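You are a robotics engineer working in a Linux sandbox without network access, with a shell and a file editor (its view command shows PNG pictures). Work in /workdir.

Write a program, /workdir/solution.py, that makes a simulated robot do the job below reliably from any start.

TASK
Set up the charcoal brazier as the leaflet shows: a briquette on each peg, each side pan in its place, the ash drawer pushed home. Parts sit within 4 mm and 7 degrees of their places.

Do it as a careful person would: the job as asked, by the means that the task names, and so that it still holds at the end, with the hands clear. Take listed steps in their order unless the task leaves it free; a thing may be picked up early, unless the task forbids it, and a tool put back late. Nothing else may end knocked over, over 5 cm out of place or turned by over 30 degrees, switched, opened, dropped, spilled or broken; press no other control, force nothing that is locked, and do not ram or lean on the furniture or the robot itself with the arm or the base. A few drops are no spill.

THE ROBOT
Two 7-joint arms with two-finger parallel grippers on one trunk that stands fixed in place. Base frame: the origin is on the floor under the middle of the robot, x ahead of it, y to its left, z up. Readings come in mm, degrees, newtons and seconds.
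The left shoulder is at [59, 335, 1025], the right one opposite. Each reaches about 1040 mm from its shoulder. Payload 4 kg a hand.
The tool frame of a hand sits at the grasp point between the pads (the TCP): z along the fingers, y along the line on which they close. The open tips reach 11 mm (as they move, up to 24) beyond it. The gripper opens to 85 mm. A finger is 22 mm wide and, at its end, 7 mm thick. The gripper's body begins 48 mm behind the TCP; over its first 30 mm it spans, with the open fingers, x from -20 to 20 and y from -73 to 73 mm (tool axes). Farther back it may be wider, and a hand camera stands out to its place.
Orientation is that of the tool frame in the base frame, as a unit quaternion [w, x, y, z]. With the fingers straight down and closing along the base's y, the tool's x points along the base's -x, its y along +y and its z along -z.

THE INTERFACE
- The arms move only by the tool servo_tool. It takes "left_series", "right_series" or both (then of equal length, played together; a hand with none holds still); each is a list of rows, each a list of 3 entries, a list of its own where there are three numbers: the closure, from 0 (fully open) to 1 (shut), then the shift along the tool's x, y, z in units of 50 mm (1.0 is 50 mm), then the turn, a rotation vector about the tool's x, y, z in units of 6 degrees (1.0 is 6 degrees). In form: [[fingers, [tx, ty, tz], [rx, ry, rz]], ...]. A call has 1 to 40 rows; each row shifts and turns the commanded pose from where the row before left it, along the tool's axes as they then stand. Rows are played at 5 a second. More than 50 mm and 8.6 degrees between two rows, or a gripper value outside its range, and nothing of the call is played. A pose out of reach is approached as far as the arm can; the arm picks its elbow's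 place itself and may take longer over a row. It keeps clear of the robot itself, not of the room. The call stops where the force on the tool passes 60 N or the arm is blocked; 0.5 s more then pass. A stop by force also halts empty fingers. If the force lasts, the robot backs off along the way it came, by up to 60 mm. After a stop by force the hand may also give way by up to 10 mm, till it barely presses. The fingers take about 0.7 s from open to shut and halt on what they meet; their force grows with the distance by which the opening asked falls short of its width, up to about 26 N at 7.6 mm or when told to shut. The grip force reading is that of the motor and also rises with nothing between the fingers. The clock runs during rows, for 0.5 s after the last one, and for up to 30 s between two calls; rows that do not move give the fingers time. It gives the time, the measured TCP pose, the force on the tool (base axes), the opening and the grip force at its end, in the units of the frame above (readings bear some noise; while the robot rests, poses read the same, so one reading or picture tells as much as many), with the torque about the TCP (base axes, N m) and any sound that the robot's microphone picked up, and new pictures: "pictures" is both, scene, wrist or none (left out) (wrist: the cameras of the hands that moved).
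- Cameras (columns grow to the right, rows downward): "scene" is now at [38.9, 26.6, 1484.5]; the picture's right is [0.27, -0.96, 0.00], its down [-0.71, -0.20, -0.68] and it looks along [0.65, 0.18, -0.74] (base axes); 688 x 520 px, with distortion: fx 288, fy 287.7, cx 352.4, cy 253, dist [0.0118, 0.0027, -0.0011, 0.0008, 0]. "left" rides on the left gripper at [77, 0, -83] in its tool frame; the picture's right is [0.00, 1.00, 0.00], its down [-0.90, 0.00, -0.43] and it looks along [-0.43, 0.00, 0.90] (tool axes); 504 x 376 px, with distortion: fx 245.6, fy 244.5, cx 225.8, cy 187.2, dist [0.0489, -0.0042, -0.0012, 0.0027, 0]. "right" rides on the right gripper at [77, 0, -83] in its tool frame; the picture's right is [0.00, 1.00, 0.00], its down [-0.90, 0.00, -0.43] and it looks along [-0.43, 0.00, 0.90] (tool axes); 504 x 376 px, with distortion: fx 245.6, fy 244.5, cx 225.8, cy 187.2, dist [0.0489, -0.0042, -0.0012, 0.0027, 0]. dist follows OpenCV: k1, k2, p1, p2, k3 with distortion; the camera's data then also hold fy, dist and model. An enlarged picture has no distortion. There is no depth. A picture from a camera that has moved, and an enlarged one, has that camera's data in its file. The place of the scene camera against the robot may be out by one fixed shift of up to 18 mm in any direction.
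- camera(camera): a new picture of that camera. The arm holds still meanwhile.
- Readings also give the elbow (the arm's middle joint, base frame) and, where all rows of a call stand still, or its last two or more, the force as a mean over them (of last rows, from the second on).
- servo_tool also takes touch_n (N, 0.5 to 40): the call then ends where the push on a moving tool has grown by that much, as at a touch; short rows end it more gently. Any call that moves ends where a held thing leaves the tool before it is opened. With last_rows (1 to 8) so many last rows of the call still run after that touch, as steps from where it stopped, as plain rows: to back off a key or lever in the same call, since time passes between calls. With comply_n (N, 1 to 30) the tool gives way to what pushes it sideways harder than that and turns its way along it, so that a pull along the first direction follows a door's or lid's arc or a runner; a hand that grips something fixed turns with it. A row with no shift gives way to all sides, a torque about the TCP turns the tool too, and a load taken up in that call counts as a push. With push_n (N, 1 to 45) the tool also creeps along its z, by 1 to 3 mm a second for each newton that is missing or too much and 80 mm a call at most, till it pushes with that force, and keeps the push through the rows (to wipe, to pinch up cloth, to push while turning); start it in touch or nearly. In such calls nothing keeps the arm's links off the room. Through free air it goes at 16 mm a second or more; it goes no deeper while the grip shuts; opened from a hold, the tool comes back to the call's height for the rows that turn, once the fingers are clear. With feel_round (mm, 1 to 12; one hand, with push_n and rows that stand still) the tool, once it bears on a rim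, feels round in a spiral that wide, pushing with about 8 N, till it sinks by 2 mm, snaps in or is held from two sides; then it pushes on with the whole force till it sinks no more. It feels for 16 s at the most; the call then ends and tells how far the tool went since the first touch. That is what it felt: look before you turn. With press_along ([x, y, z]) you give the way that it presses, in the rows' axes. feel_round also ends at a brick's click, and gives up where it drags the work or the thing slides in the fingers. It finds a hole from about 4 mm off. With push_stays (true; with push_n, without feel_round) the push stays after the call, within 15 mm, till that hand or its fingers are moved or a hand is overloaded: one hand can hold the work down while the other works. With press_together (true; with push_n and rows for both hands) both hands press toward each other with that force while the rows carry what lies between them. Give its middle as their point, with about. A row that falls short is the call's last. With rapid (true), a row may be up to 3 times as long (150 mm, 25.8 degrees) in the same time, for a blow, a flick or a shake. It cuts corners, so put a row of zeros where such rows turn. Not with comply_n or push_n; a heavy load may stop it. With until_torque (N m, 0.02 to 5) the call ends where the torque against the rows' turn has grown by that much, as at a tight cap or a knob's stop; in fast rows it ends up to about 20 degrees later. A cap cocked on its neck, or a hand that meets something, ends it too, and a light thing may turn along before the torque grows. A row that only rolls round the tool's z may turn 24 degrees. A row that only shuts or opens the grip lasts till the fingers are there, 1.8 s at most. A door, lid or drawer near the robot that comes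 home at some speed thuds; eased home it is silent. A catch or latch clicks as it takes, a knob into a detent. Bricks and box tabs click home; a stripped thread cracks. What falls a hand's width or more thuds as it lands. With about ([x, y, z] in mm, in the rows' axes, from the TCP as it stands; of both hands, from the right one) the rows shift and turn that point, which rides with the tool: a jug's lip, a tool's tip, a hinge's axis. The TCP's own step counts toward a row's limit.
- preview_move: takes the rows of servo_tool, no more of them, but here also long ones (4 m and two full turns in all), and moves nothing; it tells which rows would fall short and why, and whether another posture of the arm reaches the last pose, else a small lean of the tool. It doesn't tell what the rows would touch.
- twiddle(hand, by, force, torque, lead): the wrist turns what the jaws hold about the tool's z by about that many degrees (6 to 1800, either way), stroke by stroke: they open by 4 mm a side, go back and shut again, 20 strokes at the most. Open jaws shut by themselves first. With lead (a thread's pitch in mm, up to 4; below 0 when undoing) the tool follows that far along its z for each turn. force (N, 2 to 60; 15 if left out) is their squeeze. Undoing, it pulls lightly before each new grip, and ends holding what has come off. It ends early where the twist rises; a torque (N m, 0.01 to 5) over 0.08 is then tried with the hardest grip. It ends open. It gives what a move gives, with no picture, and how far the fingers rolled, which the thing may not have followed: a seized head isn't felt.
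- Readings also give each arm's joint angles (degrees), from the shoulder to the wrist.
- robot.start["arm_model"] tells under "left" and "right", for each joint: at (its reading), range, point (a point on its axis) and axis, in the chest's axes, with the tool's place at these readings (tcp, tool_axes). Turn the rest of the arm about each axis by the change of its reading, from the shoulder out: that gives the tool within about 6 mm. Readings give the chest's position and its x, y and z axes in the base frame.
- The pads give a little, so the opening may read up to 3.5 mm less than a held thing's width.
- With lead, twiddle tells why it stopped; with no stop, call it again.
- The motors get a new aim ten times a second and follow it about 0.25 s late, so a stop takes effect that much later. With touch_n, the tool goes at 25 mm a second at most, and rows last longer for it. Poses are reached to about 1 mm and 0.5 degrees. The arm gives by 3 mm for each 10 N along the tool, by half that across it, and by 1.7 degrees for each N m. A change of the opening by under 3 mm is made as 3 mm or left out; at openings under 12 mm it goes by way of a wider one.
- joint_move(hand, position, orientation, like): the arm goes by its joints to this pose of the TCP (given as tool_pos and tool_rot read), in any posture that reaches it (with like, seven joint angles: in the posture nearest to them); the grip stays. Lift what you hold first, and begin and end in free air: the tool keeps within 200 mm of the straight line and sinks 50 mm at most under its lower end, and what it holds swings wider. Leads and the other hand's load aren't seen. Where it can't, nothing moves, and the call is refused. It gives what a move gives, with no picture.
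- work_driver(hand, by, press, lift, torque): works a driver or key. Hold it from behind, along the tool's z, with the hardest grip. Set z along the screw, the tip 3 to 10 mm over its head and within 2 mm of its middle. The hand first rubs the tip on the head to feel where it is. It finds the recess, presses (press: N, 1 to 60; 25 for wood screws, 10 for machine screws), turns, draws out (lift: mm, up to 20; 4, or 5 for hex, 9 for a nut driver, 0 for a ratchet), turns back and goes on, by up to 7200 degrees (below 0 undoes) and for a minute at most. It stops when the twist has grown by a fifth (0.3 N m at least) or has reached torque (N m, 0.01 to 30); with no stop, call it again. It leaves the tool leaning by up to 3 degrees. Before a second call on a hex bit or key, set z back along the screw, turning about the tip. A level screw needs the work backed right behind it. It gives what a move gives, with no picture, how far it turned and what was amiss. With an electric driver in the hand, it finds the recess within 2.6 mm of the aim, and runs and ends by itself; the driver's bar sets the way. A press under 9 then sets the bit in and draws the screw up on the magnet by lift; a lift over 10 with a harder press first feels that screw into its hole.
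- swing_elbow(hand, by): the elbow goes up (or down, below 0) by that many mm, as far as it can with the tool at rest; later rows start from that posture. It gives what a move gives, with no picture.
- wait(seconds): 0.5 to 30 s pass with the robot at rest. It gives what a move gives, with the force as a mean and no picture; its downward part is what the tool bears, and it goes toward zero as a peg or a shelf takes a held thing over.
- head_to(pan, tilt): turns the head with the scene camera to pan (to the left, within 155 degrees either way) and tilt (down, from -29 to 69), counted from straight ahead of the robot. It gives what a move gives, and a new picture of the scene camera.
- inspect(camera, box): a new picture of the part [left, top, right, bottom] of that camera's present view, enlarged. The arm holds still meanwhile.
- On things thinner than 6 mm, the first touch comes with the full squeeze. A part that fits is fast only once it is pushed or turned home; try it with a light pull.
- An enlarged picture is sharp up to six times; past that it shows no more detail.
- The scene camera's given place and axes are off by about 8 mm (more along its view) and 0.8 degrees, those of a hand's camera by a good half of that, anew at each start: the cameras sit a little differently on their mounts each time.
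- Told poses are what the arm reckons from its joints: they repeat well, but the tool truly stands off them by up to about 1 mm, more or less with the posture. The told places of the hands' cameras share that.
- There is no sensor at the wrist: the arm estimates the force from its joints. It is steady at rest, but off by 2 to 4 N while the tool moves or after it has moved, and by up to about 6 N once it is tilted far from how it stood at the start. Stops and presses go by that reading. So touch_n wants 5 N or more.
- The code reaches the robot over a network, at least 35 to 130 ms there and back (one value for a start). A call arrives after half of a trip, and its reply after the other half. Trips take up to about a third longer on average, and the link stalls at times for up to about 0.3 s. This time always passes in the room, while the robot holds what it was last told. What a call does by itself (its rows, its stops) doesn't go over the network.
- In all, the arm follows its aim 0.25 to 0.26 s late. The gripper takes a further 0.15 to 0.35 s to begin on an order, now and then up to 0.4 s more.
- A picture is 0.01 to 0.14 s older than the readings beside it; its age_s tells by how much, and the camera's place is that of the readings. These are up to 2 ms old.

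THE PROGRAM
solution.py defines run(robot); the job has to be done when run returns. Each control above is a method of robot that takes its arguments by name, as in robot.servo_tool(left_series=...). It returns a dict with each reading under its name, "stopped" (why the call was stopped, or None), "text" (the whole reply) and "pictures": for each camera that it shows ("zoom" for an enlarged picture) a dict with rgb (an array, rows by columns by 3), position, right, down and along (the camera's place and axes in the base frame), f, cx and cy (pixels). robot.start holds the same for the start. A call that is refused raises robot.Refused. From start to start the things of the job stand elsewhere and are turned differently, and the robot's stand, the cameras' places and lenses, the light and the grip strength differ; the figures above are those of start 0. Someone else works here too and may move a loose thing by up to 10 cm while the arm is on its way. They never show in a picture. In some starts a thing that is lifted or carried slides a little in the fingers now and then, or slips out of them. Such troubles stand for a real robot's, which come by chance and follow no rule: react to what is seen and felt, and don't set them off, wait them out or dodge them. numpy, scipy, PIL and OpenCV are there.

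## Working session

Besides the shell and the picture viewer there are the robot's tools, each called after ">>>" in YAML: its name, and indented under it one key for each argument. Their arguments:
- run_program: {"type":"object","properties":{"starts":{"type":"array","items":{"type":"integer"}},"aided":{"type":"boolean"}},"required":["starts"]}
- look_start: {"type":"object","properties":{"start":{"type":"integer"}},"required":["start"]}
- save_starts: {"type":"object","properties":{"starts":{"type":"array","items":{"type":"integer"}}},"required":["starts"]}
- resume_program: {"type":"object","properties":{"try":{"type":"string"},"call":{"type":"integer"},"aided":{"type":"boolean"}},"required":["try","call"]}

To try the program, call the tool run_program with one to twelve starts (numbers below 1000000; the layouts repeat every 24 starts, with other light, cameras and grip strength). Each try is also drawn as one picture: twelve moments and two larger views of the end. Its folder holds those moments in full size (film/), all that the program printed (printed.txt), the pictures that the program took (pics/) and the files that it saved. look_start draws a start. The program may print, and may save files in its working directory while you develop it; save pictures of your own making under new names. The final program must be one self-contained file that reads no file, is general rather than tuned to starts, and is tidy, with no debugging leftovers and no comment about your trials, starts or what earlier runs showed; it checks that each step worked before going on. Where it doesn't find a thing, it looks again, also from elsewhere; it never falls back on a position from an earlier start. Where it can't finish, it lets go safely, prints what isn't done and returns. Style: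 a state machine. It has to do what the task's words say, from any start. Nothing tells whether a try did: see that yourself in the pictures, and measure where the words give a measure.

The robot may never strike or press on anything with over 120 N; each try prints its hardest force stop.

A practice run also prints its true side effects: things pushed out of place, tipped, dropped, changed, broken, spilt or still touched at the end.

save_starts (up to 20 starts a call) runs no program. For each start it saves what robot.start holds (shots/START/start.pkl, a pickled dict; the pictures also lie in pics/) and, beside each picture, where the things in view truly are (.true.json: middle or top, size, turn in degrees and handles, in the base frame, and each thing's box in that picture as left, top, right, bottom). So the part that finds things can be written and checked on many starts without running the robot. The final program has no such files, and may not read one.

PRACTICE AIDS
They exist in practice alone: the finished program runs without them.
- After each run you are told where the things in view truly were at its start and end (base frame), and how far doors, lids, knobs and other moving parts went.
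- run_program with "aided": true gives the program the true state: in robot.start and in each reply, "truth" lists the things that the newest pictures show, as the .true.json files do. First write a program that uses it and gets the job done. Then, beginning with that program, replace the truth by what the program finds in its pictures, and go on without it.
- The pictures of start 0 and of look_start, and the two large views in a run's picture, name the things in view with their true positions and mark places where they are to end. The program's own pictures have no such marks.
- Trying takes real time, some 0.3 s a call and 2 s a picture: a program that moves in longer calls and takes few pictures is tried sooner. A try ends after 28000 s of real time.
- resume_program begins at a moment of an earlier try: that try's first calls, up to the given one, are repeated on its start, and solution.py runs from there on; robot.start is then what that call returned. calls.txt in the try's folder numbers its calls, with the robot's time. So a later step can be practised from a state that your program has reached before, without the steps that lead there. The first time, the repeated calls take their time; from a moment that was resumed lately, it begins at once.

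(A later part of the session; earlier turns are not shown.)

```bash
cd /workdir && cat src/4_planning.py src/5_motion.py
```

```text
# --------------------------------------------------------------------------------------- planning

class Reach:
    """An arm as three links with a ball joint at shoulder and wrist, taken from the robot's own model."""

    def __init__(self, start, side):
        model, upright, points, axes = start["arm_model"][side], np.eye(4), [], []
        for angle, point, axis in zip(model["at"], np.array(model["point"]), np.array(model["axis"])):
            points.append(apply(upright, point))
            axes.append(upright[:3, :3] @ axis)
            upright = upright @ pose(point, -angle * axis) @ pose(-point)
        self.signs = np.sum(axes, 1).round()
        self.tool_axes = (upright[:3, :3] @ np.transpose(model["tool_axes"])).round()
        heights = [points[1][2], points[3][2], points[5][2], apply(upright, np.array(model["tcp"]))[2]]
        self.upper, self.fore, self.hand = np.diff(heights)
        self.shoulder = np.r_[points[0][:2], heights[0]] + start["chest position"]
        self.longest = self.upper + self.fore - 11

    def wrist(self, tools):
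        return tools[..., :3, 3] - self.hand * tools[..., :3, 2] - self.shoulder

    def elbow(self, wrist, swivel=0):
        length = np.clip(norm(wrist, axis=-1, keepdims=True), 150, self.longest)
        line = unit(wrist)
        up = unit(Z - line * line[..., 2:])
        up = up * np.cos(np.radians(swivel)) + np.cross(line, up) * np.sin(np.radians(swivel))
        along = (self.upper ** 2 - self.fore ** 2 + length ** 2) / (2 * length)
        return line * along + up * np.sqrt(self.upper ** 2 - along ** 2)

    def roll(self, tools):
        """How far the hand is rolled from having its camera on the far side."""
        return angle_of(np.cross(self.wrist(tools), Z), tools[..., :3, 1])

    def strain(self, tools):
        """The cost of holding the tool so with the elbow up; infinite where the arm cannot."""
        wrist = self.wrist(tools)
        length = norm(wrist, axis=-1)
        bend = angle_of(wrist - self.elbow(wrist), tools[..., :3, 2])
        across = -np.sign(self.shoulder[1]) * bearing(wrist)
        cost = (np.maximum(length - 640, 0) / 90) ** 2 + (np.maximum(self.roll(tools) - 125, 0) / 30) ** 2
        cost += (np.maximum(15 - bend, 0) / 25) ** 2 + (np.maximum(bend - 90, 0) / 15) ** 2
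        possible = (length < self.longest) & (norm(wrist[..., :2], axis=-1) > 290) & (bend < 110) & (across < 65)
        return np.where(possible, cost, np.inf)

    def drawn_in(self, tools):
        """The tools, moved level toward the shoulder where they are out of reach."""
        wrist = self.wrist(tools)
        room = np.sqrt(np.maximum(self.longest ** 2 - wrist[..., 2:] ** 2, 300 ** 2))
        level = wrist * [1, 1, 0]
        return pose(-unit(level) * np.maximum(norm(level, axis=-1, keepdims=True) - room, 0)) @ tools

    def posture(self, tool):
        """Joint angles for a tool pose, with the elbow high and the wrist away from its stops."""
        wrist, options = self.wrist(tool), []
        for swivel, sign in product((0, -20, 20), (1, -1)):
            elbow = self.elbow(wrist, swivel)
            angles = [bearing(elbow), angle_of(elbow, Z)]
            link = (spin(angles[0]) @ pose(turn=angles[1] * Y))[:3, :3]
            forearm = link.T @ (wrist - elbow)
            angles += [bearing(forearm), angle_of(forearm, Z)]
            link = link @ (spin(angles[2]) @ pose(turn=angles[3] * Y))[:3, :3]
            rest = link.T @ tool[:3, :3] @ self.tool_axes.T
            angles += [bearing(sign * rest[:, 2]), sign * angle_of(rest[:, 2], Z), bearing(sign * rest[2] * [-1, 1, 1])]
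            options.append(self.signs * angles)
        return min(options, key=lambda q: abs(q[2]) + abs(q[4]) / 2 + 5 * max(abs(q[6]) - 145, 0))


# A goal is where a part is let go, where it is held just before that, and where it ends up.
Goal = namedtuple("Goal", "release entry rest cost")
# A move takes a part, seen as standing at `start`, with a grip; with a seat as goal it is final.
Move = namedtuple("Move", "arm start grip width opening goal final cost")

LIFT = 25  # a part is first lifted this much straight up
RELAY_COST = 3.0


def seat_goals(shape, seat):
    """The ways to put a part of this shape into its seat."""
    if shape is DRAWER:
        entry = seat @ pose((-DRAWER_TRAVEL - 26, 0, 2))
        return [Goal(seat @ pose((-short, 0, 2)), entry, seat @ pose(-short * X), cost)
                for short, cost in ((2, 0), (30, 1), (55, 1.3), (80, 2), (105, 3.5), (DRAWER_HELD - 2, 5))]
    if shape is PAN:
        return [Goal(raised(seat, drop), raised(seat, 33), seat, (drop / 12) ** 2) for drop in (0, 3, 5, 7, 9, 11, 13)]
    height = {GRATE: 30, BRIQUETTE: 24, PLATE: 18}[shape]
    return [Goal(turned, raised(turned, height), turned, 0) for turned in seat @ spin(np.arange(0, 360, max(shape.period, 30)))]


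def crowding(room, least):
    return np.where(room > least, (np.maximum(7 - room, 0) / 5) ** 2, np.inf)


class Planner:
    """Chooses arm, grip and goal for a part among the other things; a leeway under 1 allows less room."""

    def __init__(self, arms, part, others, table, leeway=1):
        self.arms, self.part, self.others, self.table = arms, part, others, table
        self.grips = part.shape.grips
        self.spread, self.slack = Shape.SPREAD * (1 + leeway) / 2, 2.5 * (1 - leeway)

    def move(self, arm, start, grip, goal, final, cost):
        width = self.grips.widths[grip]
        return Move(self.arms[arm], start, self.grips.tools[grip], width, width + self.spread, goal, final, cost)

    def costs(self, stops, spread, floor, least):
        """Cost by arm, case and grip of holding the part at each of a case's stops.

        The first stop is where the fingers open by the spread and draw back. With no spread
        given, only the arms' reach is looked at.
        """
        tools = stops[:, :, None] @ self.grips.tools
        costs = np.array([arm.strain(tools).max(1) for arm in self.arms])
        if spread is not None:
            for width in np.unique(self.grips.widths):
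                case, grip = np.nonzero(np.isfinite(costs).any(0) & (self.grips.widths == width))
                if len(case):
                    held = tools[case, :, grip]
                    path = np.concatenate([held, backed(held[:, :1], [14, 30])], 1)
                    room = clearance(hand_balls(round(width + spread)), path, self.others, floor).min(1)
                    costs[:, case, grip] += crowding(room, least - self.slack)
        return costs

    def lifting(self, poses, floor, checked=True):
        stops = np.stack([poses, raised(poses, LIFT)], 1)
        return self.costs(stops, self.spread if checked else None, floor, 2) + self.grips.costs / 2

    def seating(self, goals):
        stops = np.array([[goal.release, (goal.release + goal.entry) / 2, goal.entry] for goal in goals])
        extra = np.array([goal.cost for goal in goals])[:, None]
        return self.costs(stops, 7, self.table + BOARD, 1.2) + self.grips.costs / 2 + extra

    def starts(self):
        """The part's pose, and for a briquette that lies flat also that with the other end as its top."""
        both = [self.part.pose, self.part.pose @ END_OVER_END] if self.part.shape is BRIQUETTE else [self.part.pose]
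        return np.array([T for T in both if T[2, 2] > -0.4] or both)

    def plan(self, goals, ground, banned=()):
        """The cheapest move toward one of the goals, or None."""
        starts = self.starts()
        pick = self.lifting(starts, min(self.part.foot, self.table + BOARD))
        for arm, grip in banned:
            pick[self.arms.index(arm), :, norm(self.grips.tools - grip, axis=(1, 2)) < 0.01] = np.inf
        seat = self.seating(goals)
        direct = pick.min(1) + seat.min(1)
        arm, grip = np.unravel_index(direct.argmin(), direct.shape)
        start, goal = starts[pick[arm, :, grip].argmin()], goals[seat[arm, :, grip].argmin()]
        best = self.move(arm, start, grip, goal, True, direct[arm, grip])
        if best.cost > RELAY_COST + 2 and np.isfinite(pick).any():
            best = min([best] + self.relays(starts, pick, seat.min(1), goals[0].entry, ground), key=lambda m: m.cost)
        return best if np.isfinite(best.cost) else None

    def relays(self, starts, pick, seat, target, ground):
        """Moves to a flat, free spot from which the part can be seated, or which at least is nearer."""
        shape = self.part.shape
        spots = ground.spots(shape, self.others)
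        if not len(spots):
            return []
        way = norm(spots[:, :3, 3] - self.part.pose[:3, 3], axis=1) + 1.5 * norm(spots[:, :3, 3] - target[:3, 3], axis=1)

        def rate(chosen, checked):
            there = self.lifting(spots[chosen], self.table + (BOARD if shape is not BRIQUETTE else 0), checked)
            first = pick.min(1)[:, None] + there
            onward = np.minimum((there + seat[:, None]).min((0, 2)), 30)
            return first, first.min((0, 2)) + onward + way[chosen] / 500 + RELAY_COST

        some = np.random.default_rng(len(spots)).permutation(len(spots))[:700]
        chosen = some[np.argsort(rate(some, False)[1])[:24]]
        first, totals = rate(chosen, True)
        best = totals.argmin()
        arm, grip = np.unravel_index(first[:, best].argmin(), first[:, best].shape)
        spot = spots[chosen[best]]
        start, goal = starts[pick[arm, :, grip].argmin()], Goal(spot, raised(spot, 20), spot, 0)
        return [self.move(arm, start, grip, goal, False, totals[best])]

    def push(self, seat, short):
        """Arm, fingertip pose and remaining distance for the best push on a drawer that is `short` of home."""
        options = []
        for end in np.arange(0, max(short - 10, 1), 15):
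            tools = (seat @ pose(np.multiply.outer([-short - 10, -(short + end) / 2, -end], X)))[:, None] @ PUSHES.tools
            path = np.concatenate([tools, backed(tools[:1], 30)])
            room = clearance(hand_balls(0), path, self.others, self.table + BOARD).min(0)
            for arm in self.arms:
                costs = arm.strain(tools).max(0) + PUSHES.costs + crowding(room, 3) + end / 8
                options.append((costs.min(), arm, PUSHES.tools[costs.argmin()], end))
        cost, *best = min(options, key=lambda option: option[0])
        return best if np.isfinite(cost) else None


def route(arm, start, end, bodies, things, floor, axis, long_way=False):
    """Tool poses from start to end that keep just clear above the things.

    `bodies` are the balls of the hand and its load, in the tool frame. `axis` is the direction in
    that frame that is kept steadiest: the tool turns round it, the short way or the long way.
    """
    lean = swing(start[:3, :3] @ axis, end[:3, :3] @ axis)
    twist = rotvec(inv(pose(turn=lean) @ start) @ end) @ axis
    twist -= 360 * np.sign(twist) * long_way
    shift = end[:3, 3] - start[:3, 3]
    t = np.linspace(0, 1, int(max(norm(shift) / 20, (norm(lean) + abs(twist)) / 6)) + 2)[:, None]
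    line = pose(turn=t * lean) @ start @ pose(turn=t * twist * axis)
    line[:, :3, 3] = start[:3, 3] + t * shift
    lifts = np.arange(0, 330, 10)
    tried = arm.drawn_in(raised(line[:, None], lifts))
    room = clearance(bodies, tried, things, floor)
    margin = np.clip(np.minimum(room[0, 0] + 200 * t, room[-1, 0] + 200 * (1 - t)) - 1, 1, 14)
    needed = line[:, 2, 3] + np.where(room < margin, lifts + 10, 0).max(1)
    ends = np.pad(needed, 1, "edge")
    needed = np.max([ends[:-2], ends[1:-1], ends[2:]], 0)
    heights = np.minimum(np.maximum.accumulate(needed), np.maximum.accumulate(needed[::-1])[::-1])
    path = arm.drawn_in(raised(line, heights - line[:, 2, 3]))
    rest = path[-1, :3, 3] - end[:3, 3]
    return [*path, *pose(np.outer(np.arange(0, min(norm(rest), 60) + 0.1, 12)[::-1], unit(rest))) @ end]


# ----------------------------------------------------------------------------------------- motion

AIM = unit(np.array([-0.24, 0.0, 0.97]))  # a line of sight from the lens that passes clear of the fingers
SIGHTS = np.array([spin(azimuth) @ pose(turn=-zenith * Y) @ spin(roll - azimuth) @ FINGERS_DOWN @ pose(turn=swing(AIM, Z))
                   for zenith in (0, 12, 24, 36, 48, 58) for azimuth in range(0, 360, 30 if zenith else 360)
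                   for roll in range(0, 360, 30)])


def rows_along(poses, closure, shift=45, turn=8):
    """Rows for servo_tool that lead straight from each pose to the next."""
    rows = []
    for start, end in zip(poses, poses[1:]):
        step = between(start, end)
        count = int(max(norm(step[:3]) / shift, norm(step[3:]) / turn)) + 1
        for k in range(count):
            move = pose(turn=-step[3:] * k / count)[:3, :3] @ step[:3] / count
            rows.append([closure, (move / 50).tolist(), (step[3:] / count / 6).tolist()])
    return rows


class Arm(Reach):
    """One arm with its gripper and camera, and what it last reported."""

    def __init__(self, robot, side):
        super().__init__(robot.start, side)
        self.robot, self.side, self.camera = robot, side, Camera(side)
        self.closure, self.parked, self.lost = 0.0, False, False
        self.note(robot.start)
        self.aim = self.tool

    def note(self, reply):
        self.tool = pose(reply[f"{self.side}_tool_pos"])
        self.tool[:3, :3] = Rotation.from_quat(np.roll(reply[f"{self.side}_tool_rot"], -1)).as_matrix()
        self.gap = reply[f"{self.side}_finger_gap"]
        self.reply = reply
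        self.lost = self.lost or "left the tool" in (reply.get("stopped") or "")

    def play(self, rows, **options):
        """Play rows; whether they ran to their end."""
        for first in range(0, len(rows), 40):
            self.note(self.robot.servo_tool(**{f"{self.side}_series": rows[first:first + 40]}, **options))
            if self.reply["stopped"]:
                return False
        return True

    def still(self, count):
        return [[self.closure, [0, 0, 0], [0, 0, 0]]] * count

    def is_at(self, tool, shift, turn):
        miss = between(self.tool, tool)
        return norm(miss[:3]) < shift and norm(miss[3:]) < turn

    def follow(self, poses, step=30, **options):
        """Move through the poses, by so many mm a row at most; whether nothing stopped the arm."""
        start = self.aim if self.is_at(self.aim, 1.6, 1) else self.tool
        done = self.play(rows_along([start, *poses], self.closure, step) + self.still(1), **options)
        self.aim = poses[-1] if done else self.tool
        return done

    def settle(self, tool):
        """Go straight to a near pose, unless the tool is there; whether it then is."""
        for _ in range(2):
            if self.is_at(tool, 1.2, 0.7) or not self.follow([tool], 15):
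                break
        return self.is_at(tool, 2.5, 1.5)

    def feel(self, tool, force):
        """Go slowly to a pose, stopping at a touch; how far short of it the tool ends."""
        self.follow([tool], 3, touch_n=force)
        return norm(self.tool[:3, 3] - tool[:3, 3])

    def fingers(self, gap):
        closure = float(np.clip(1 - gap / OPEN, 0, 1))
        if closure != self.closure:
            self.closure, self.lost = closure, False
            self.play(self.still(3))

    def holds(self, width):
        return not self.lost and max(width - 6.5, 1) < self.gap < width + 6.5

    def can_follow(self, poses):
        some = [self.tool, *poses[:-1][::len(poses) // 30 + 1], poses[-1]]
        rows = rows_along(some, self.closure, np.inf, np.inf)
        try:
            reply = self.robot.preview_move(**{f"{self.side}_series": rows})
        except self.robot.Refused:
            return False
        return "fall short" not in reply["text"]

    def repose(self, tool):
        """Go to a pose by the joints, in a posture that leaves room to move on."""
        quaternion = np.roll(Rotation.from_matrix(tool[:3, :3]).as_quat(), 1)
        try:
            self.note(self.robot.joint_move(hand=self.side, position=tool[:3, 3].tolist(),
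                                            orientation=quaternion.tolist(), like=self.posture(tool).tolist()))
        except self.robot.Refused:
            return False
        self.aim = self.tool
        return not self.reply["stopped"]

    def view(self):
        return View(self.robot.camera(camera=self.side)["pictures"][self.side], self.camera, self.tool, self.gap)

    def parking(self, work):
        """A pose to wait in, high up and to the side of the work."""
        outward = np.sign(self.shoulder[1])
        heading = outward * np.clip(outward * bearing(work - self.shoulder) + 75, 10, 90)
        return pose(self.shoulder) @ spin(heading) @ pose((380, 0, 80)) @ FINGERS_DOWN


def viewpoints(arms, target, distance, earlier, things, subject, floor):
    """Arms and tool poses from which a camera sees the target well and unlike in the earlier poses, best first."""
    distances = np.repeat(distance * np.array([1, 1.25, 1.6, 2.1]), len(SIGHTS))
    tools = np.tile(SIGHTS, (4, 1, 1))
    tools[:, :3, 3] = target - (tools[:, :3, :3] @ (LENS + distances[:, None] * AIM)[..., None])[..., 0]
    sights = tools[:, :3, :3] @ AIM
    base = (angle_of(sights, -Z) / 42) ** 2 + 2.5 * (distances / distance - 1)
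    for tool in earlier:
        base += 2 * np.maximum(1 - angle_of(sights, target - apply(tool, LENS)) / 32, 0)
        base += np.maximum(1 - norm(rotvec(inv(tool) @ tools), axis=1) / 70, 0)
    costs = np.array([base + arm.strain(tools) + norm(rotvec(inv(arm.tool) @ tools), axis=1) / 250
                      + norm(arm.tool[:3, 3] - target) / 1500 for arm in arms])
    costs[:, tools[:, 2, 3] < floor + 30] = np.inf
    which, best = np.unravel_index(np.argsort(costs, axis=None)[:150], costs.shape)
    room = clearance(hand_balls(round(OPEN)), tools[best], things, floor)
    line = np.c_[np.linspace(45, 130, 6)[:, None] * -AIM, np.zeros(6)]
    sight = clearance(line, pose(target - tools[best, :3, 3]) @ tools[best],
                      [thing for thing in things if thing is not subject], -np.inf)
    costs = np.where(room > 20, costs[which, best] + np.clip(15 - sight, 0, 20) / 7, np.inf)
    return [(arms[which[k]], tools[best[k]]) for k in np.argsort(costs)[:3] if np.isfinite(costs[k])]
```

```bash
cd /workdir && cat src/6_job.py
```

```text
# -------------------------------------------------------------------------------------------- job

TABLE_HEIGHT = 740  # the usual height of a dining table, a first guess for the measurement
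HEADROOM = 270  # nothing on the table is taller
ON_TABLE, ON_BRAZIER = (6,), (64, 84, 104, 120)  # heights at which a part may come to lie
PATIENCE = 12  # setbacks with one part before giving up
RETRIES = ((0, 0), (2.2, 0), (-2.2, 0), (4.5, 0), (0, 2.5), (0, -2.5), (-4.5, 0))  # offsets across the way in


class Workspace:
    """The table, the things on it as far as they are known, and the arms that move and look among them."""

    def __init__(self, robot):
        self.robot = robot
        self.arms = [Arm(robot, side) for side in ("left", "right")]
        self.table, self.ground, self.surveyed = TABLE_HEIGHT, None, False
        self.blanks = []  # places where a close look showed nothing
        self.brazier = Thing("brazier", BRAZIER, colour="rust")
        self.leaflet = Thing("leaflet", LEAFLET, colour="white")
        self.grate = Thing("fire grate", GRATE, GRATE_SEAT, "dark")
        self.briquettes = [Thing(f"briquette {k + 1}", BRIQUETTE, colour="charcoal") for k in range(6)]
        pans = [Thing(f"{food} pan", PAN, PAN_SEATS[food], colour)
                for food, colour in (("kimchi", "red"), ("corn", "yellow"), ("chilli", "green"), ("garlic", "white"))]
        self.plate = Thing("grill plate", PLATE, PLATE_SEAT, "brass")
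        self.drawer = Thing("ash drawer", DRAWER, DRAWER_SEAT, "steel")
        self.parts = [self.grate, *self.briquettes, *pans, self.plate, self.drawer]

    def known(self, but=None):
        things = (self.brazier, self.leaflet, *self.parts)
        return [thing for thing in things if thing.pose is not None and thing is not but]

    @property
    def floor(self):
        return self.table + (BOARD if self.surveyed else HEADROOM)

    def base_of(self, part):
        return self.grate if part.shape is BRIQUETTE else self.brazier

    def seat_of(self, part):
        return self.base_of(part).pose @ part.seat

    def in_seat(self, part, at):
        miss, period = inv(self.seat_of(part)) @ at, part.shape.period
        if part.shape is BRIQUETTE and miss[2, 2] < 0:
            miss = miss @ END_OVER_END
        shift = apply(miss, part.shape.centre) - part.shape.centre
        turn = (bearing(miss[:3, 0]) + period / 2) % period - period / 2
        say("   miss", part.name, shift.round(1), round(turn, 1), round(tilt_of(miss), 1))
        if part.shape is PAN:  # down in the trough, it has no room to be off
            return norm(shift) < 5.5 and max(abs(turn), tilt_of(miss)) < 8.5
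        leeway = 3.2 if part.shape is PLATE else 4.5  # peg and pocket leave the others little play
        return norm(shift[:2]) < leeway and abs(shift[2]) < 3.2 and max(abs(turn), tilt_of(miss)) < 5

    def in_slot(self, part):
        """The offset from home of the drawer's front, if this is the drawer and it is in its slot."""
        if part is self.drawer:
            miss = inv(self.seat_of(part)) @ part.pose
            offset = apply(miss, DRAWER_FRONT) - DRAWER_FRONT
            if offset[0] > 15 - DRAWER_TRAVEL and norm(offset[1:]) < 25 and angle_of(miss[:3, 0], X) < 20:
                return offset
        return None

    def fly(self, arm, end, load=None, held=None):
        """Bring a tool through free air to a pose; whether it got there."""
        bodies, axis, things = hand_balls(round(arm.gap)), Z, self.known(load)
        if load:
            bodies = np.vstack([bodies, np.c_[apply(held, load.shape.skin[:, :3]), load.shape.skin[:, 3] + 2]])
            axis = held[:3, 2]
        paths = [route(arm, arm.tool, end, bodies, things, self.floor, axis, long_way) for long_way in (False, True)]
        for path in sorted(paths, key=lambda path: arm.roll(np.array(path)).max() // 165):
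            if arm.can_follow(path):
                return arm.follow(path) and arm.is_at(end, 6, 3)
        high = [arm.drawn_in(raised(tool, max(self.table + HEADROOM + 60 - tool[2, 3], 0))) for tool in (arm.tool, end)]
        return (arm.follow([high[0]]) and arm.repose(high[1])
                and arm.follow(route(arm, arm.tool, end, bodies, things, self.floor, axis)) and arm.is_at(end, 6, 3))

    def park(self, arm):
        if not arm.parked:
            arm.parked = self.fly(arm, arm.parking(self.brazier.centre if self.brazier.pose is not None else 700 * X))

    def travel(self, arm, end, load=None, held=None):
        """Fly with one arm, the other out of its way."""
        self.park(self.arms[1 - self.arms.index(arm)])
        arm.parked = False
        return self.fly(arm, end, load, held)

    def look(self, target, distance, count, arms=None, but=None):
        """Pictures of a point from so many different sides, all by one arm."""
        views, tools = [], []
        for _ in range(count):
            for arm, tool in viewpoints(arms or self.arms, target, distance, tools, self.known(), but, self.floor):
                if self.travel(arm, tool):
                    arm.fingers(OPEN)
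                    views.append(arm.view())
                    tools.append(tool)
                    arms = [arm]
                    break
        if self.ground and views:
            self.ground.note(views)
        return views

    def sweep(self):
        """Points from over which the whole table is seen."""
        frame = pose(self.brazier.pose[:3, 3]) @ spin(bearing(self.brazier.centre))
        return [apply(frame, np.array([depth, side * out, 20])) for side in (-1, 1)
                for depth, out in ((-150, 270), (-150, 460), (70, 460), (70, 270))]

    def brazier_in(self, views, around, half, cell):
        """The brazier's rough pose in a square of the views, or None."""
        peaks = Overhead(views, around, half, cell).peaks(signs_of(BRAZIER, "rust"), [0], self.table) if views else []
        return peaks[0][1] if peaks and peaks[0][0] > 0.38 else None

    def possible(self, thing, at, top):
        """Whether a thing could be there: borne by the table or the brazier, and where no other is."""
        centre, core = apply(at, thing.shape.centre), apply(at, LOOKS[thing.shape].core)
        raised_by = apply(at, thing.shape.vertices)[:, 2].min() - self.table
        borne = raised_by < 45 or norm(centre[:2] - self.brazier.centre[:2]) < 135
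        others = [other for other in self.known(thing) if not (other is self.grate and other.seated)]
        return (borne and self.ground.at(top, at[:3, 3]) and not any(covers(other, core) for other in others)
                and sum(norm(centre - blank) < 15 for blank in self.blanks) < 2)

    def find(self, thing, overhead, levels):
        """Look for a thing standing at about one of these heights over the table; whether it was found."""
        shape, top, fits = thing.shape, self.ground.top(), []
        turns, peaks = np.arange(0, 360, 7.5) if shape.period == 360 else [0], []
        for level in levels:
            colour = "dark" if shape is BRIQUETTE and level in ON_TABLE else thing.colour
            peaks += overhead.peaks(signs_of(shape, colour), turns, self.table + level)[:40]
        if thing.seat is not None and levels != ON_TABLE:
            peaks.append((0.6, self.seat_of(thing)))
        for score, guess in sorted(peaks, key=lambda peak: -peak[0]):
            if score < max([0.45] + [best - 0.15 for best, _ in fits]) or len(fits) > len(levels):
                break
            views = clearest(overhead.views, apply(guess, shape.centre), 3)
            if views and self.possible(thing, guess, top):
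                found = pin_down(thing, guess, views, self.known(thing))
                say("   find", thing.name, round(score, 2), found)
                if shape is LEAFLET:
                    fits.append((score, found._replace(pose=guess)))
                elif found.quality > CONVINCING - 0.05 and self.possible(thing, found.pose, top):
                    fits.append((score, found))
        if fits:
            thing.pose = max(fits, key=lambda item: item[0] / 2 + item[1].quality)[1].pose
        return bool(fits)

    def stands(self, base, views):
        """Whether the brazier or its grate is where it was, for all that the views show."""
        found = track(base.shape, base.pose, views, (2, 2, 0.5, 0.01, 0.01, 1), self.known(base))
        say("   base", found, between(base.pose, found.pose))
        return found.seen < 0.15 or found.quality > 0.4 and norm(found.pose[:3, 3] - base.pose[:3, 3]) < 3.5

    def review(self, part, views, around):
        """Check on the parts next to this one: find those that have moved, doubt those that sit wrong."""
        for thing in self.parts:
            if (thing.pose is None or thing is part or thing is self.grate and thing.seated
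                    or norm(thing.centre - part.centre) > 130 + thing.shape.radius):
                continue
            found = track(thing.shape, thing.pose, views, (2, 2, 1.5, 2, 2, 3), self.known(thing))
            say("   neighbour", thing.name, found)
            if found.seen < 0.4:
                continue
            if not thing.seated and found.quality < CONVINCING:
                self.find(thing, around, ON_TABLE)
            elif thing.seated and thing.setbacks < 3 and (found.quality < 0.35 or not self.in_seat(thing, found.pose)):
                thing.seated = False
                thing.setbacks += 1
                print(f"{thing.name}: it needs another look")


def covers(thing, points):
    """Whether a good share of the points lie in the thing, or in its hollow."""
    local = apply(inv(thing.pose), points)
    if thing.shape is BRAZIER:
        return (norm(local[:, :2], axis=1) < 110).mean() > 0.3 and local[:, 2].mean() < 50
    low, high = thing.shape.vertices.min(0), thing.shape.vertices.max(0)
    if thing.shape is not BRIQUETTE:
        local[:, 2] = np.where((local[:, 2] > low[2] - 25) & (local[:, 2] < high[2] + 10), low[2] + 1.5, local[:, 2])
    return (thing.shape.distance(local, 10) < 4).mean() > 0.3


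class Job(Workspace):
    """The state machine: each state is a method that returns the next state."""

    def __init__(self, robot):
        super().__init__(robot)
        self.part, self.views = self.brazier, []
        self.move = self.held = self.last_seen = None
        self.banned, self.catches = [], 0
        self.pushed = self.disturbed = False

    def run(self):
        state = self.locate
        while state:
            state = state()

    def setback(self, state, reason):
        self.part.setbacks += 1
        print(f"{self.part.name}: {reason}")
        return state if self.part.setbacks <= PATIENCE else self.finish

    def locate(self):
        """Find the brazier roughly: in the first pictures, else by turning the head."""
        pictures, scene, attempt = self.robot.start["pictures"], Camera("scene"), self.brazier.setbacks
        if attempt == 0:
            views = [View(pictures["scene"], scene)]
            views += [View(pictures[arm.side], arm.camera, arm.tool, arm.gap) for arm in self.arms]
        else:
            for arm in self.arms:
                self.park(arm)
            pan = (0, 45, -45, 20, -20, 80, -80)[(attempt - 1) % 7]
            views = [View(self.robot.head_to(pan=pan, tilt=45)["pictures"]["scene"], scene)]
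        for view in views:
            view.camera.balance([view])
        self.brazier.pose = self.brazier_in(views, 400 * X, 900, 5)
        return self.setback(self.locate, "not in sight") if self.brazier.pose is None else self.calibrate

    def calibrate(self):
        """Look at the brazier with both hands to find how their cameras sit."""
        self.views = []
        for arm in sorted(self.arms, key=lambda arm: norm(self.brazier.centre - arm.shoulder)):
            views = self.look(apply(self.brazier.pose, 90 * Z), 290, 3, [arm], self.brazier)
            if views:
                arm.camera.balance(views)
            self.views += views
        rough = self.brazier_in(self.views, self.brazier.centre, 250, 3)
        found = calibrate(self.views, rough, 10) if rough is not None else Fit(None, 0, 0)
        say("   brazier", found)
        if found.quality < CONVINCING:
            return self.setback(self.locate, "not made out")
        self.brazier.pose, self.table = found.pose, found.pose[2, 3]
        return self.survey

    def survey(self):
        """Find all things on the table."""
        self.ground = Ground(self.brazier.pose[:3, 3])
        self.ground.note(self.views)
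        for target in self.sweep():
            self.views += self.look(target, 370, 1)
        self.brazier.pose = facing(self.views, self.brazier.pose)
        overhead = Overhead(self.views, self.brazier.centre, 720, 4)
        self.find(self.leaflet, overhead, (0,))
        for part in self.parts[::-1]:
            self.find(part, overhead, ON_TABLE)
        self.surveyed = True
        return self.measure

    def measure(self):
        """Take close views of the brazier, to settle its pose and the cameras' mounts."""
        for arm in self.arms[::-1]:
            self.views += self.look(apply(self.brazier.pose, 80 * Z), 170, 2, [arm], self.brazier)
        self.views += self.look(apply(self.brazier.pose, np.array([-150, 0, 25])), 220, 1)
        found = calibrate(self.views, facing(self.views, self.brazier.pose), 3)
        say("   brazier", found, *[between(np.eye(4), arm.camera.mount) for arm in self.arms])
        self.disturbed = found.quality < CONVINCING
        if not self.disturbed:
            self.brazier.pose, self.table = found.pose, found.pose[2, 3]
        return self.choose

    def relocate(self):
        """Find the brazier again; what sits in it has moved with it."""
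        before = self.brazier.pose
        views = self.look(apply(before, 90 * Z), 290, 3, but=self.brazier)
        fits = [track(BRAZIER, before, views, (4, 4, 0.3, 0.01, 0.01, 3), self.known(self.brazier))] if views else []
        rough = self.brazier_in(views, self.brazier.centre, 250, 3)
        if rough is not None:
            turned = pose(rough[:3, 3] - before[:3, 3]) @ before @ spin(np.arange(-44, 45, 2))
            start = hunt(BRAZIER, turned, views, np.array([4, 4, 0.3, 0.01, 0.01, 1]))
            fits.append(fit(BRAZIER, start, views, (3, 3, 0.3, 0.01, 0.01, 2)))
        found = max(fits + [Fit(before, 0, 0)], key=lambda found: found.quality)
        say("   relocated", found, between(before, found.pose))
        if found.quality < 0.4:
            return self.setback(self.relocate, "the brazier is not made out")
        for thing in [self.brazier] + [part for part in self.parts if part.seated]:
            thing.pose = found.pose @ inv(before) @ thing.pose
        self.disturbed = False
        return self.setback(self.examine, "the brazier has been measured anew")

    def choose(self):
        """Take up the next part in the leaflet's order; briquettes may come in any, the far pegs first."""
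        waiting = [part for part in self.parts if not part.seated]
        if not waiting:
            return self.finish
        self.part, self.banned, self.last_seen = waiting[0], [], None
        if self.part.shape is BRIQUETTE:
            self.part = min((part for part in waiting if part.shape is BRIQUETTE), key=lambda part: (
                part.seat is None, part.pose is None, part.setbacks,
                part.pose is None or norm(part.centre - self.brazier.centre)))
        if self.part.seat is None:
            taken = [part.seat for part in self.briquettes if part.seat is not None]
            free = [seat for seat in PEG_SEATS if not any(np.array_equal(seat, peg) for peg in taken)]
            self.part.seat = max(free, key=lambda seat: min(
                norm((self.grate.pose @ seat)[:3, 3] - arm.shoulder) for arm in self.arms))
        return self.search if self.part.pose is None else self.examine

    def examine(self):
        """Measure the part from close by, and tell from that what it needs."""
        part = self.part
        self.last_seen = part.centre if self.in_slot(part) is None else apply(part.pose, DRAWER_FRONT)
        self.views = self.look(self.last_seen, 165 + part.shape.radius * 0.7, 2, but=part)
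        if not self.views:
            return self.setback(self.search, "it cannot be seen from close by")
        found = pin_down(part, part.pose, self.views, self.known(part))
        say("   examine", part.name, found)
        if found.quality < CONVINCING:
            self.blanks.append(part.centre)
            part.pose = None
            return self.setback(self.search, "not where it was")
        part.pose = found.pose
        if self.disturbed or not self.stands(self.brazier, self.views):
            return self.relocate
        self.review(part, self.views, Overhead(self.views, part.centre, 330, 3))
        offset = self.in_slot(part)
        if offset is None:
            part.seated = part is not self.drawer and self.in_seat(part, part.pose)
            return self.choose if part.seated else self.plan
        say("   drawer", offset)
        part.pose = self.seat_of(part) @ pose(offset)
        part.seated = offset[0] > (-3 if self.pushed else -1)
        return self.choose if part.seated else self.push

    def search(self):
        """Look for the part where it was last seen, then on the brazier, then all over the table."""
        part, top = self.part, apply(self.brazier.pose, 90 * Z)
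        targets = [] if self.last_seen is None else [np.r_[self.last_seen[:2], self.table + 20]]
        for target in targets + [top] + self.sweep():
            near = norm(target - top) < 300
            views = self.look(target, 300, 3 if near else 2)
            if views and self.find(part, Overhead(views, target, 260, 3), ON_TABLE + ON_BRAZIER * int(near)):
                return self.examine
        print(f"{part.name}: not found")
        return self.finish

    def plan(self):
        """Choose arm, grip and goal; where there is no room for that, make do with less."""
        part = self.part
        for leeway in (1, 0.5, 0):
            planner = Planner(self.arms, part, self.known(part), self.table, leeway)
            self.move = planner.plan(seat_goals(part.shape, self.seat_of(part)), self.ground, self.banned)
            if self.move:
                say("   move", self.move, leeway)
                part.pose = self.move.start
                part.setbacks += not self.move.final
                return self.approach
        if part.shape is BRIQUETTE:
            part.seat = None
        return self.setback(self.choose, "no way to take it")

    def approach(self):
        """Go to just before the grip and make sure that the part is still there."""
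        part, move, arm = self.part, self.move, self.move.arm
        tool = part.pose @ move.grip
        arm.fingers(move.opening)
        if not (self.travel(arm, backed(tool, 30)) and arm.follow([backed(tool, 22)], 8)):
            self.banned.append((arm, move.grip))
            return self.setback(self.examine, "the arm does not get to it")
        view, others = arm.view(), self.known(part)
        found = track(part.shape, part.pose, [view], (2, 2, 1.5, 1, 1, 2), others)
        say("   near", found, between(part.pose, found.pose))
        if found.seen > 0.1 and (found.quality < 0.42 or norm(found.pose[:3, 3] - part.pose[:3, 3]) > 4):
            self.withdraw(8)
            return self.setback(self.examine, "it has moved")
        part.pose = fit(part.shape, part.pose, self.views + [view], (1, 1, 1, 0.3, 0.3, 1), others, reaches=(2, 1.5)).pose
        return self.grasp

    def withdraw(self, distance=30):
        arm = self.move.arm
        arm.follow([backed(arm.tool, distance), raised(backed(arm.tool, distance), 20)], 12)

    def let_go(self):
        self.move.arm.fingers(self.move.arm.gap + 7)
        self.withdraw()

    def grasp(self):
        part, move, arm = self.part, self.move, self.move.arm
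        tool = part.pose @ move.grip
        if arm.feel(tool, 9) > 3 or not arm.settle(tool):
            self.withdraw()
            self.banned.append((arm, move.grip))
            return self.setback(self.examine, "the fingers met something")
        arm.fingers(0)
        say("   gap", arm.gap, arm.reply[f"{arm.side}_grip_force"])
        if not arm.holds(move.width):
            self.let_go()
            return self.setback(self.examine, "the grip missed")
        self.held, self.catches, self.blanks = inv(move.grip), 0, []
        self.move = move._replace(start=part.pose)
        arm.follow([raised(arm.tool, LIFT)], 10)
        return self.carry

    def dropped(self):
        arm = self.move.arm
        self.last_seen = apply(arm.tool @ self.held, self.part.shape.centre)
        self.part.pose, self.banned = None, []
        arm.follow([raised(arm.tool, 40)], 12)
        return self.setback(self.search, "it slipped out of the fingers")

    def turn_back(self, reason):
        """Make the place that the part was taken from its goal."""
        move = self.move
        print(f"{self.part.name}: {reason}")
        self.part.setbacks += 1
        self.banned.append((move.arm, move.grip))
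        self.move = move._replace(goal=Goal(move.start, raised(move.start, LIFT), move.start, 0), final=False)
        self.catches = 0
        return self.carry

    def carry(self):
        part, move, arm = self.part, self.move, self.move.arm
        arrived = arm.holds(move.width) and self.travel(arm, move.goal.entry @ inv(self.held), part, self.held)
        if not arm.holds(move.width):
            return self.dropped
        if not arrived and move.goal.rest is not move.start:
            return self.turn_back("the arm does not get to the goal")
        return self.align

    def align(self):
        """Measure how the part sits in the hand, and that the brazier still stands where it did."""
        part, move, arm = self.part, self.move, self.move.arm
        view, gripped = arm.view(), arm.tool @ inv(move.grip)
        pads = arm.tool @ pose((fingertip(move.width) - 8) * Z)
        found = track(part.shape, gripped, [view], (2, 0.8, 3, 1, 1.5, 1), self.known(part), pads)
        say("   in hand", found, between(gripped, found.pose))
        if found.quality > CONVINCING:
            self.held = inv(arm.tool) @ found.pose
        part.pose = arm.tool @ self.held
        if move.final and not self.stands(self.brazier, [view]):
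            self.disturbed = True
            return self.turn_back("the brazier seems to have moved")
        return self.lower

    def lower(self):
        """Bring the part into its goal by feel; after a catch, try a little to the side."""
        part, move, arm = self.part, self.move, self.move.arm
        goal, slides = move.goal, part is self.drawer and move.final
        way = unit(goal.release[:3, 3] - goal.entry[:3, 3])
        first = Z if slides else unit(np.cross(arm.tool[:3, 1], Z))
        aside = pose(np.array(RETRIES[self.catches]) @ [first, np.cross(way, first)])
        entry, release = (aside @ at @ inv(self.held) for at in (goal.entry, goal.release))
        beyond = 0 if norm(goal.release - goal.rest) > 0.1 else 2.5 if move.final else BOARD + 2
        arm.settle(entry)
        short = max(arm.feel(pose(way * beyond) @ release, 6) - beyond, 0)
        say("   lowered", round(short, 1), bool(arm.reply["stopped"]), arm.gap)
        if not arm.holds(move.width):
            return self.dropped
        allowed = DRAWER_HELD + 5 - norm(goal.rest[:3, 3] - self.seat_of(part)[:3, 3]) if slides else 3.5
        if short > allowed and move.final:
            arm.follow([entry], 10)
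            self.catches += 1
            print(f"{part.name}: it caught on the way in")
            return self.align if self.catches < len(RETRIES) else self.turn_back("it does not go in")
        part.pose, self.pushed = pose(-way * short * slides) @ goal.rest, False
        if goal.rest is not move.start:
            self.banned = []
        self.let_go()
        return self.examine if part.setbacks <= PATIENCE else self.finish

    def push(self):
        """Push the drawer home with the shut fingertips."""
        part, seat = self.part, self.seat_of(self.part)
        short = -between(seat, part.pose)[0]
        push = Planner(self.arms, part, self.known(part), self.table).push(seat, short)
        if push is None:
            self.pushed = True
            return self.setback(self.examine if short < 3 else self.plan, "no way to push it")
        arm, fingers, end = push
        start = part.pose @ pose(-10 * X) @ fingers
        arm.fingers(0)
        if self.travel(arm, backed(start, 30)) and arm.settle(start):
            left = arm.feel(seat @ pose((4 - end) * X) @ fingers, 25)
            say("   pushed", round(short, 1), end, round(left, 1), arm.reply["stopped"], arm.gap)
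            clear = pose(-12 * seat[:3, 0]) @ arm.tool
            arm.follow([clear, backed(clear, 30)], 12)
            part.pose, self.pushed = seat @ pose(-max(end + left - 4, 0) * X), end == 0
        part.setbacks += 1
        return self.examine if part.setbacks <= PATIENCE else self.finish

    def finish(self):
        for arm in self.arms:
            self.park(arm)
        undone = [part.name for part in self.parts if not part.seated]
        print("Not done: " + ", ".join(undone) if undone else "The brazier is set up.")


def say(*words):
    pass


def run(robot):
    Job(robot).run()
```

```bash
cd /workdir && cat dump.py t_plan.py t6.py dev.py src_dev.py tr.sh; ls runs runs/011*
```

```text
import json,glob,pickle,sys,numpy as np
def things(s):
    seen={}
    for c in ['scene','left','right']:
        for t in json.load(open(f'shots/{s}/pics/000_{c}.true.json'))['things']:
            seen[(t['name'],tuple(t['centre']))]=t
    return [t for k,t in sorted(seen.items())]
if __name__=='__main__':
  for s in range(24):
    d=pickle.load(open(f'shots/{s}/start.pkl','rb'))
    T=things(s)
    o=f'{s:2d} pan{d["head pan, tilt"][0]:.0f} '
    for t in T:
        n=t['name']
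        k={'ash drawer':'D','charcoal brazier':'B','domed grill plate':'P','fire grate':'G','charcoal brazier leaflet':'L'}.get(n)
        if k: o+=f"{k}({t['centre'][0]:.0f},{t['centre'][1]:.0f},y{t['yaw']:.0f}"+(f",t{t['tilt']}" if t['tilt'] else '')+") "
    print(o)
    print('     pans',[(t['name'][:3],int(t['centre'][0]),int(t['centre'][1]),int(t['yaw']),t['tilt']) for t in T if 'side pan' in t['name'] and (t['tilt'] or t['name'][:3] in ('gar',))],'briq tilts',[t['tilt'] for t in T if 'briq' in t['name']], 'npans',sum('side pan' in t['name'] for t in T))
import sys,time,pickle,os
exec(''.join(open(f'src/{f}').read() for f in('1_geometry.py','2_parts.py','4_planning.py')))
from dump import things
np.set_printoptions(suppress=True,precision=1,linewidth=200)
print({n:len(s.grips.tools) for n,s in dict(g=GRATE,p=PLATE,q=BRIQUETTE,k=PAN,d=DRAWER).items()},len(hand_balls(40)))
def tp(t,shape):
    T=pose([t['centre'][0],t['centre'][1],t['foot_top_z'][0] if not t['tilt'] else 745],[0,0,t['yaw']-(90 if shape is PAN else 0)])
    if t['tilt']==90: T=pose(t['centre'],[0,0,t['yaw']])@pose(turn=90*Y)@pose(-18*Z)
    return T
class G:
    def __init__(s,ang,B): s.F=spin(ang); s.c=(inv(s.F)@B)[:3,3]
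    def spots(s,shape,others):
        r=min(shape.radius,70); P=lattice(np.arange(s.c[0]-200+r*.6,s.c[0]+250,25),np.arange(s.c[1]-450,s.c[1]+450,25),[744])
        T=(s.F@pose(P))[:,None]@spin(np.arange(0,shape.period if shape.period>20 else 1,15)); T=T.reshape(-1,4,4)
        return T[clearance(shape.skin,T,others,0)>20]
def desc(m):
    return f"{m.arm.side[0]} tilt{angle_of(m.grip[:3,2],-Z):.0f} w{m.width} at{apply(m.grip,fingertip(m.width)*Z).round()} c{m.cost:.1f}"+('' if m.final else f' via{m.goal.rest[:2,3].round()}')
for s in map(int,sys.argv[1:]):
    t0=time.time(); d=pickle.load(open(f'shots/{s}/start.pkl','rb')); arms=[Reach(d,h) for h in('left','right')]; arms[0].side='left';arms[1].side='right'
    TT=things(s); W=[]
    def add(name,shape,seat=None):
        for t in TT:
            if t['name'].endswith(name): x=Thing(name,shape,seat); x.pose=tp(t,shape); W.append(x)
    add('charcoal brazier',BRAZIER);add('grate',GRATE,GRATE_SEAT);add('briquette',BRIQUETTE)
    for f in PAN_SEATS: add(f+' side pan',PAN,PAN_SEATS[f])
    add('plate',PLATE,PLATE_SEAT);add('drawer',DRAWER,DRAWER_SEAT)
    B=W[0].pose; pan=d['head pan, tilt'][0]; g=G(45 if pan>35 else -45 if pan<-15 else 0,B); free=list(range(6)); print('== start',s)
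    for x in W[1:8] if 'B' in os.environ else W[1:]:
        if x.shape is BRIQUETTE:
            k=max(free,key=lambda k:min(norm((B@GRATE_SEAT@PEG_SEATS[k])[:3,3]-a.shoulder) for a in arms)); free.remove(k); x.seat=GRATE_SEAT@PEG_SEATS[k]
        out=[]
        for hop in range(3):
            pl=Planner(arms,x,[o for o in W if o is not x],740); m=pl.plan(seat_goals(x.shape,B@x.seat),g)
            if m is None: out.append('NONE'); break
            out.append(desc(m)); x.pose=m.goal.rest
            if m.final: break
        if m and x.shape is PAN: out.append(f'drop{m.goal.release[2,3]-m.goal.rest[2,3]:.0f}')
        if m and x.shape is DRAWER:
            short=-between(B@x.seat,x.pose)[0]; out.append(f'short{short:.0f}')
            while short>3:
                p=pl.push(B@x.seat,short)
                if p is None: out.append('NOPUSH');break
                short=p[2]; out.append(f'push {p[0].side[0]} z{p[1][:3,2]} to {short}')
        if not m or len(out)>1+(x.shape is PAN) or m.cost>3: print('  ',x.name[:7],' | '.join(out))
    print('   time',round(time.time()-t0))
"""re-run calibration and all 'examine' fits of runs, compare with truth"""
from t2 import *
import re,dev
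COL={'kimchi':'red','corn':'yellow','chilli':'green','garlic':'white','grill':'brass','ash':'steel','fire':'dark','briquette':'dark'}
def shape_of(name): return BRIQUETTE if name.startswith('briq') else SH[name.split()[-1]]
def setup(run):
    run=sorted(glob.glob(f'runs/{run}'))[-1]; L=loadlog(run); tr=open(run+'/trace.txt').read().splitlines()
    m=[re.match(r'\[(\d+)\] +brazier q\S+ \S+ at\[(.*?)\] yaw(\S+)',l) for l in tr]; m=[x for x in m if x][1]
    n=int(m[1]); B=pose([float(x) for x in m[2].split()])@spin(float(m[3])); cams=newcams(); V=[v for v in logviews(L[:n+1],cams)]
    for c in('left','right'): cams[c].balance([v for v in V[:6] if v.camera.name==c])
    f=calibrate(V[:6],B@spin(20),10); q0=f.quality; f=f._replace(pose=f.pose@spin(bearing(B[:3,0])-bearing(f.pose[:3,0]))); V=logviews(L[:n+1],cams); f=calibrate(V,f.pose,3)
    print(run,round(q0,2),round(f.quality,2),err(BRAZIER,f.pose,truth_of(L)),*[between(np.eye(4),cams[c].mount) for c in('left','right')])
    return L,tr,cams,f.pose
if __name__=='__main__':
  for run in sys.argv[2:]:
    L,tr,cams,B=setup(run); V=logviews(L,cams); br=Thing('b',BRAZIER); br.pose=B
    for l in tr:
        m=re.match(r'\[(\d+)\] +examine (.*) q(\S+) \S+ at\[(.*?)\] yaw(\S+) tilt(\S+)',l)
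        if m and re.search(sys.argv[1],m[2]):
            n=int(m[1]); vs=[v for v in V if v.call<=n][-2:]; t=Thing(m[2],shape_of(m[2]),colour=COL[m[2].split()[0]])
            g=pose([float(x) for x in m[4].split()])@spin(float(m[5]))
            if g[2,3]>790 and t.shape is BRIQUETTE and n%3: continue
            f=pin_down(t,g,vs,[br]); print(f'  {n} {m[2][:9]:9s} z{g[2,3]:.0f} q{m[3]}->{f.quality:.2f}',err(t.shape,f.pose,L[n][2]['truth']))
"""offline helpers: from dev import *"""
import sys,time,pickle,glob,json,os
for _f in sorted(glob.glob('/workdir/src/*.py')): exec(compile(open(_f).read(),_f,'exec'))
from PIL import Image,ImageDraw
np.set_printoptions(suppress=True,precision=2,linewidth=200)
cv2.setNumThreads(1)
def toolof(r,h):
    T=pose(r[h+'_tool_pos']); T[:3,:3]=Rotation.from_quat(np.roll(r[h+'_tool_rot'],-1)).as_matrix(); return T
def draw(v,items,z=2,gamma=.6,things=(),crop=None):
    rgb=np.clip(np.exp(v.image)-10,0,255); rgb=(255*(rgb/255.)**gamma); rgb[...,2]+=40*(1-v.clear)
    im=cv2.resize(np.clip(rgb,0,255).astype('uint8'),None,fx=z,fy=z,interpolation=cv2.INTER_CUBIC)
    for it in items:
        S,T=it[:2]; col=it[2] if len(it)>2 else (0,255,255)
        px,_,sh=v.outline(S,T,slice(None)); k=np.flatnonzero(sh&(v.read(v.clear,px)[1]>0)); k=v.unhidden(S,T,things,k)
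        for u in (px[k]+.5)*z-.5: cv2.circle(im,(int(round(u[0]*8)),int(round(u[1]*8))),6,col,-1,cv2.LINE_AA,3)
    if crop is not None:
        c=(v.pixels(apply(inv(v.pose),crop[0]))*z).astype(int); h=crop[1]*z
        im=cv2.getRectSubPix(im,(2*h,2*h),(float(c[0]),float(c[1])))
    return im
def sheet(ims,name='/workdir/m.png',cols=3,labels=None,scale=1.0):
    ims=[Image.fromarray(np.asarray(i)) for i in ims]
    if scale!=1: ims=[i.resize((int(i.width*scale),int(i.height*scale)),Image.LANCZOS) for i in ims]
    w=max(i.width for i in ims);h=max(i.height for i in ims)
    o=Image.new('RGB',(w*cols,h*((len(ims)+cols-1)//cols)))
    for k,i in enumerate(ims):
        if labels is not None: ImageDraw.Draw(i).text((3,3),str(labels[k]),fill=(255,255,0))
        o.paste(i,(w*(k%cols),h*(k//cols)))
    o.save(name)
def loadlog(run):
    if not os.path.isdir(run): run=sorted(glob.glob(f'/workdir/runs/{run}'))[-1]
    L=pickle.load(open(run+'/log.pkl','rb'))
    for n,kw,r in L:
        if isinstance(r,dict) and r.get('pictures'):
            for p in r['pictures'].values(): p['rgb']=cv2.imdecode(p['rgb'],1)
    return L
def logviews(L,cams):
    out=[]; last=None
    for i,(n,kw,r) in enumerate(L):
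        if not isinstance(r,dict): continue
        if 'left_tool_pos' in r: last=r
        if i and r.get('pictures'):
            for c,p in r['pictures'].items():
                c=kw.get('camera',c)
                v=View(p,cams[c],*(() if c=='scene' else (toolof(last,c),last[c+'_finger_gap']))); v.call=i; out.append(v)
    return out
def truth_of(L,upto=None):
    T={}
    for n,kw,r in L[:upto]:
        if isinstance(r,dict):
            for t in r.get('truth') or []: T[(t['name'],tuple(t['centre']) if 'briq' in t['name'] else 0)]=t
    return list(T.values())
def newcams(): return {c:Camera(c) for c in('left','right','scene')}


# ---- development wrapper
import pickle as _pickle, time as _time, traceback as _tb
np.set_printoptions(suppress=True, precision=2, linewidth=200)


class _Proxy:
    def __init__(self, robot):
        self._robot, self.Refused, self.start, self.log = robot, robot.Refused, robot.start, []
        self._keep('start', {}, robot.start)

    def _keep(self, name, kw, r):
        if isinstance(r, dict):
            r = dict(r)
            if r.get('pictures'):
                r['pictures'] = {c: dict(p, rgb=cv2.imencode('.png', p['rgb'])[1]) for c, p in r['pictures'].items()}
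        self.log.append((name, kw, r))

    def __getattr__(self, name):
        def call(**kw):
            try:
                r = getattr(self._robot, name)(**kw)
            except self.Refused as e:
                self.log.append((name, kw, str(e)))
                print('REFUSED', name, str(e)[:150])
                raise
            self._keep(name, kw, r)
            if name == 'joint_move' or (r.get('stopped') and 'touch_n' not in kw):
                print(name, r.get('stopped'))
            return r
        return call


def run(robot):
    proxy = _Proxy(robot)
    _P[:] = [proxy]
    job = Job(proxy)
    try:
        DEV_RUN(job, proxy)
    except Exception:
        print(_tb.format_exc()[-1500:])
    finally:
        _pickle.dump(proxy.log, open('log.pkl', 'wb'))
        open('trace.txt', 'w').write('\n'.join(_LINES) + '\n')


_P = []


def _fmt(w):
    if isinstance(w, Fit):
        if w.pose is None:
            return "nothing"
        return f"q{w.quality:.2f} seen{w.seen:.2f} at{w.pose[:3, 3].round(1)} yaw{bearing(w.pose[:3, 0]):.1f} tilt{tilt_of(w.pose):.1f}"
    if isinstance(w, Move):
        t = w.start @ w.grip
        return (f"{w.arm.side} tilt{angle_of(t[:3, 2], -Z):.0f} w{w.width} at{apply(w.grip, fingertip(w.width) * Z).round()} c{w.cost:.1f} "
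                + (f"off{between(w.goal.rest, w.goal.release)[2]:.0f}" if w.final else f"via{w.goal.rest[:3, 3].round()}"))
    if isinstance(w, np.ndarray):
        return str(w.round(1))
    return str(w)


_LINES = []


def say(*words):
    _LINES.append(f"[{len(_P[0].log) - 1}] " + " ".join(map(_fmt, words)))


_print = print


def print(*words):
    say("!!", *words)
    _print(f"[{len(_P[0].log) - 1}]", *words)


def _snap(job):
    things = [job.brazier, job.leaflet, *job.parts]
    m = job.move
    return dict(things={t.name: (t.pose, t.seat, t.seated, t.setbacks) for t in things}, part=job.part.name, table=job.table,
                held=job.held, move=m and m._replace(arm=m.arm.side, goal=tuple(m.goal))._asdict(), last_seen=job.last_seen,
                cams={a.side: (a.camera.mount, a.camera.doubt, a.camera.wood) for a in job.arms})


def DEV_HOOK(job, state):
    return state


def DEV_RUN(job, proxy):
    state, snaps = job.locate, []
    try:
        while state:
            snaps.append(dict(_snap(job), state=state.__name__, call=len(proxy.log) - 1))
            state = DEV_HOOK(job, state)()
    finally:
        _pickle.dump((snaps, job.ground and (job.ground.centre, job.ground.table, job.ground.votes)), open('snaps.pkl', 'wb'))
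    _print('calls', len(proxy.log), 'cpu', round(_time.process_time()))
#!/bin/bash
# tr.sh RUN a b [exclude-regex]
f=$(ls -d runs/$1 | tail -1)/trace.txt
awk -v a=$2 -v b=$3 '{n=substr($1,2)+0} n>=a&&n<=b' $f | grep -Ev "${4:-neighbour|base|miss }" | sed 's/  */ /g; s/seen/s/; s/briquette/br/' | cut -c1-150
runs:
003_start2
004_start5
005_start11
006_start11
007_start11
008_start0
008_start5
009_start0
009_start13
010_start1
010_start2
010_start3
010_start5
011_start24
011_start29

runs/011_start24:
calls.txt
film
film.png
log.pkl
pics
printed.txt
snaps.pkl
solution.py
trace.txt

runs/011_start29:
calls.txt
film
film.png
log.pkl
pics
printed.txt
snaps.pkl
solution.py
trace.txt
```

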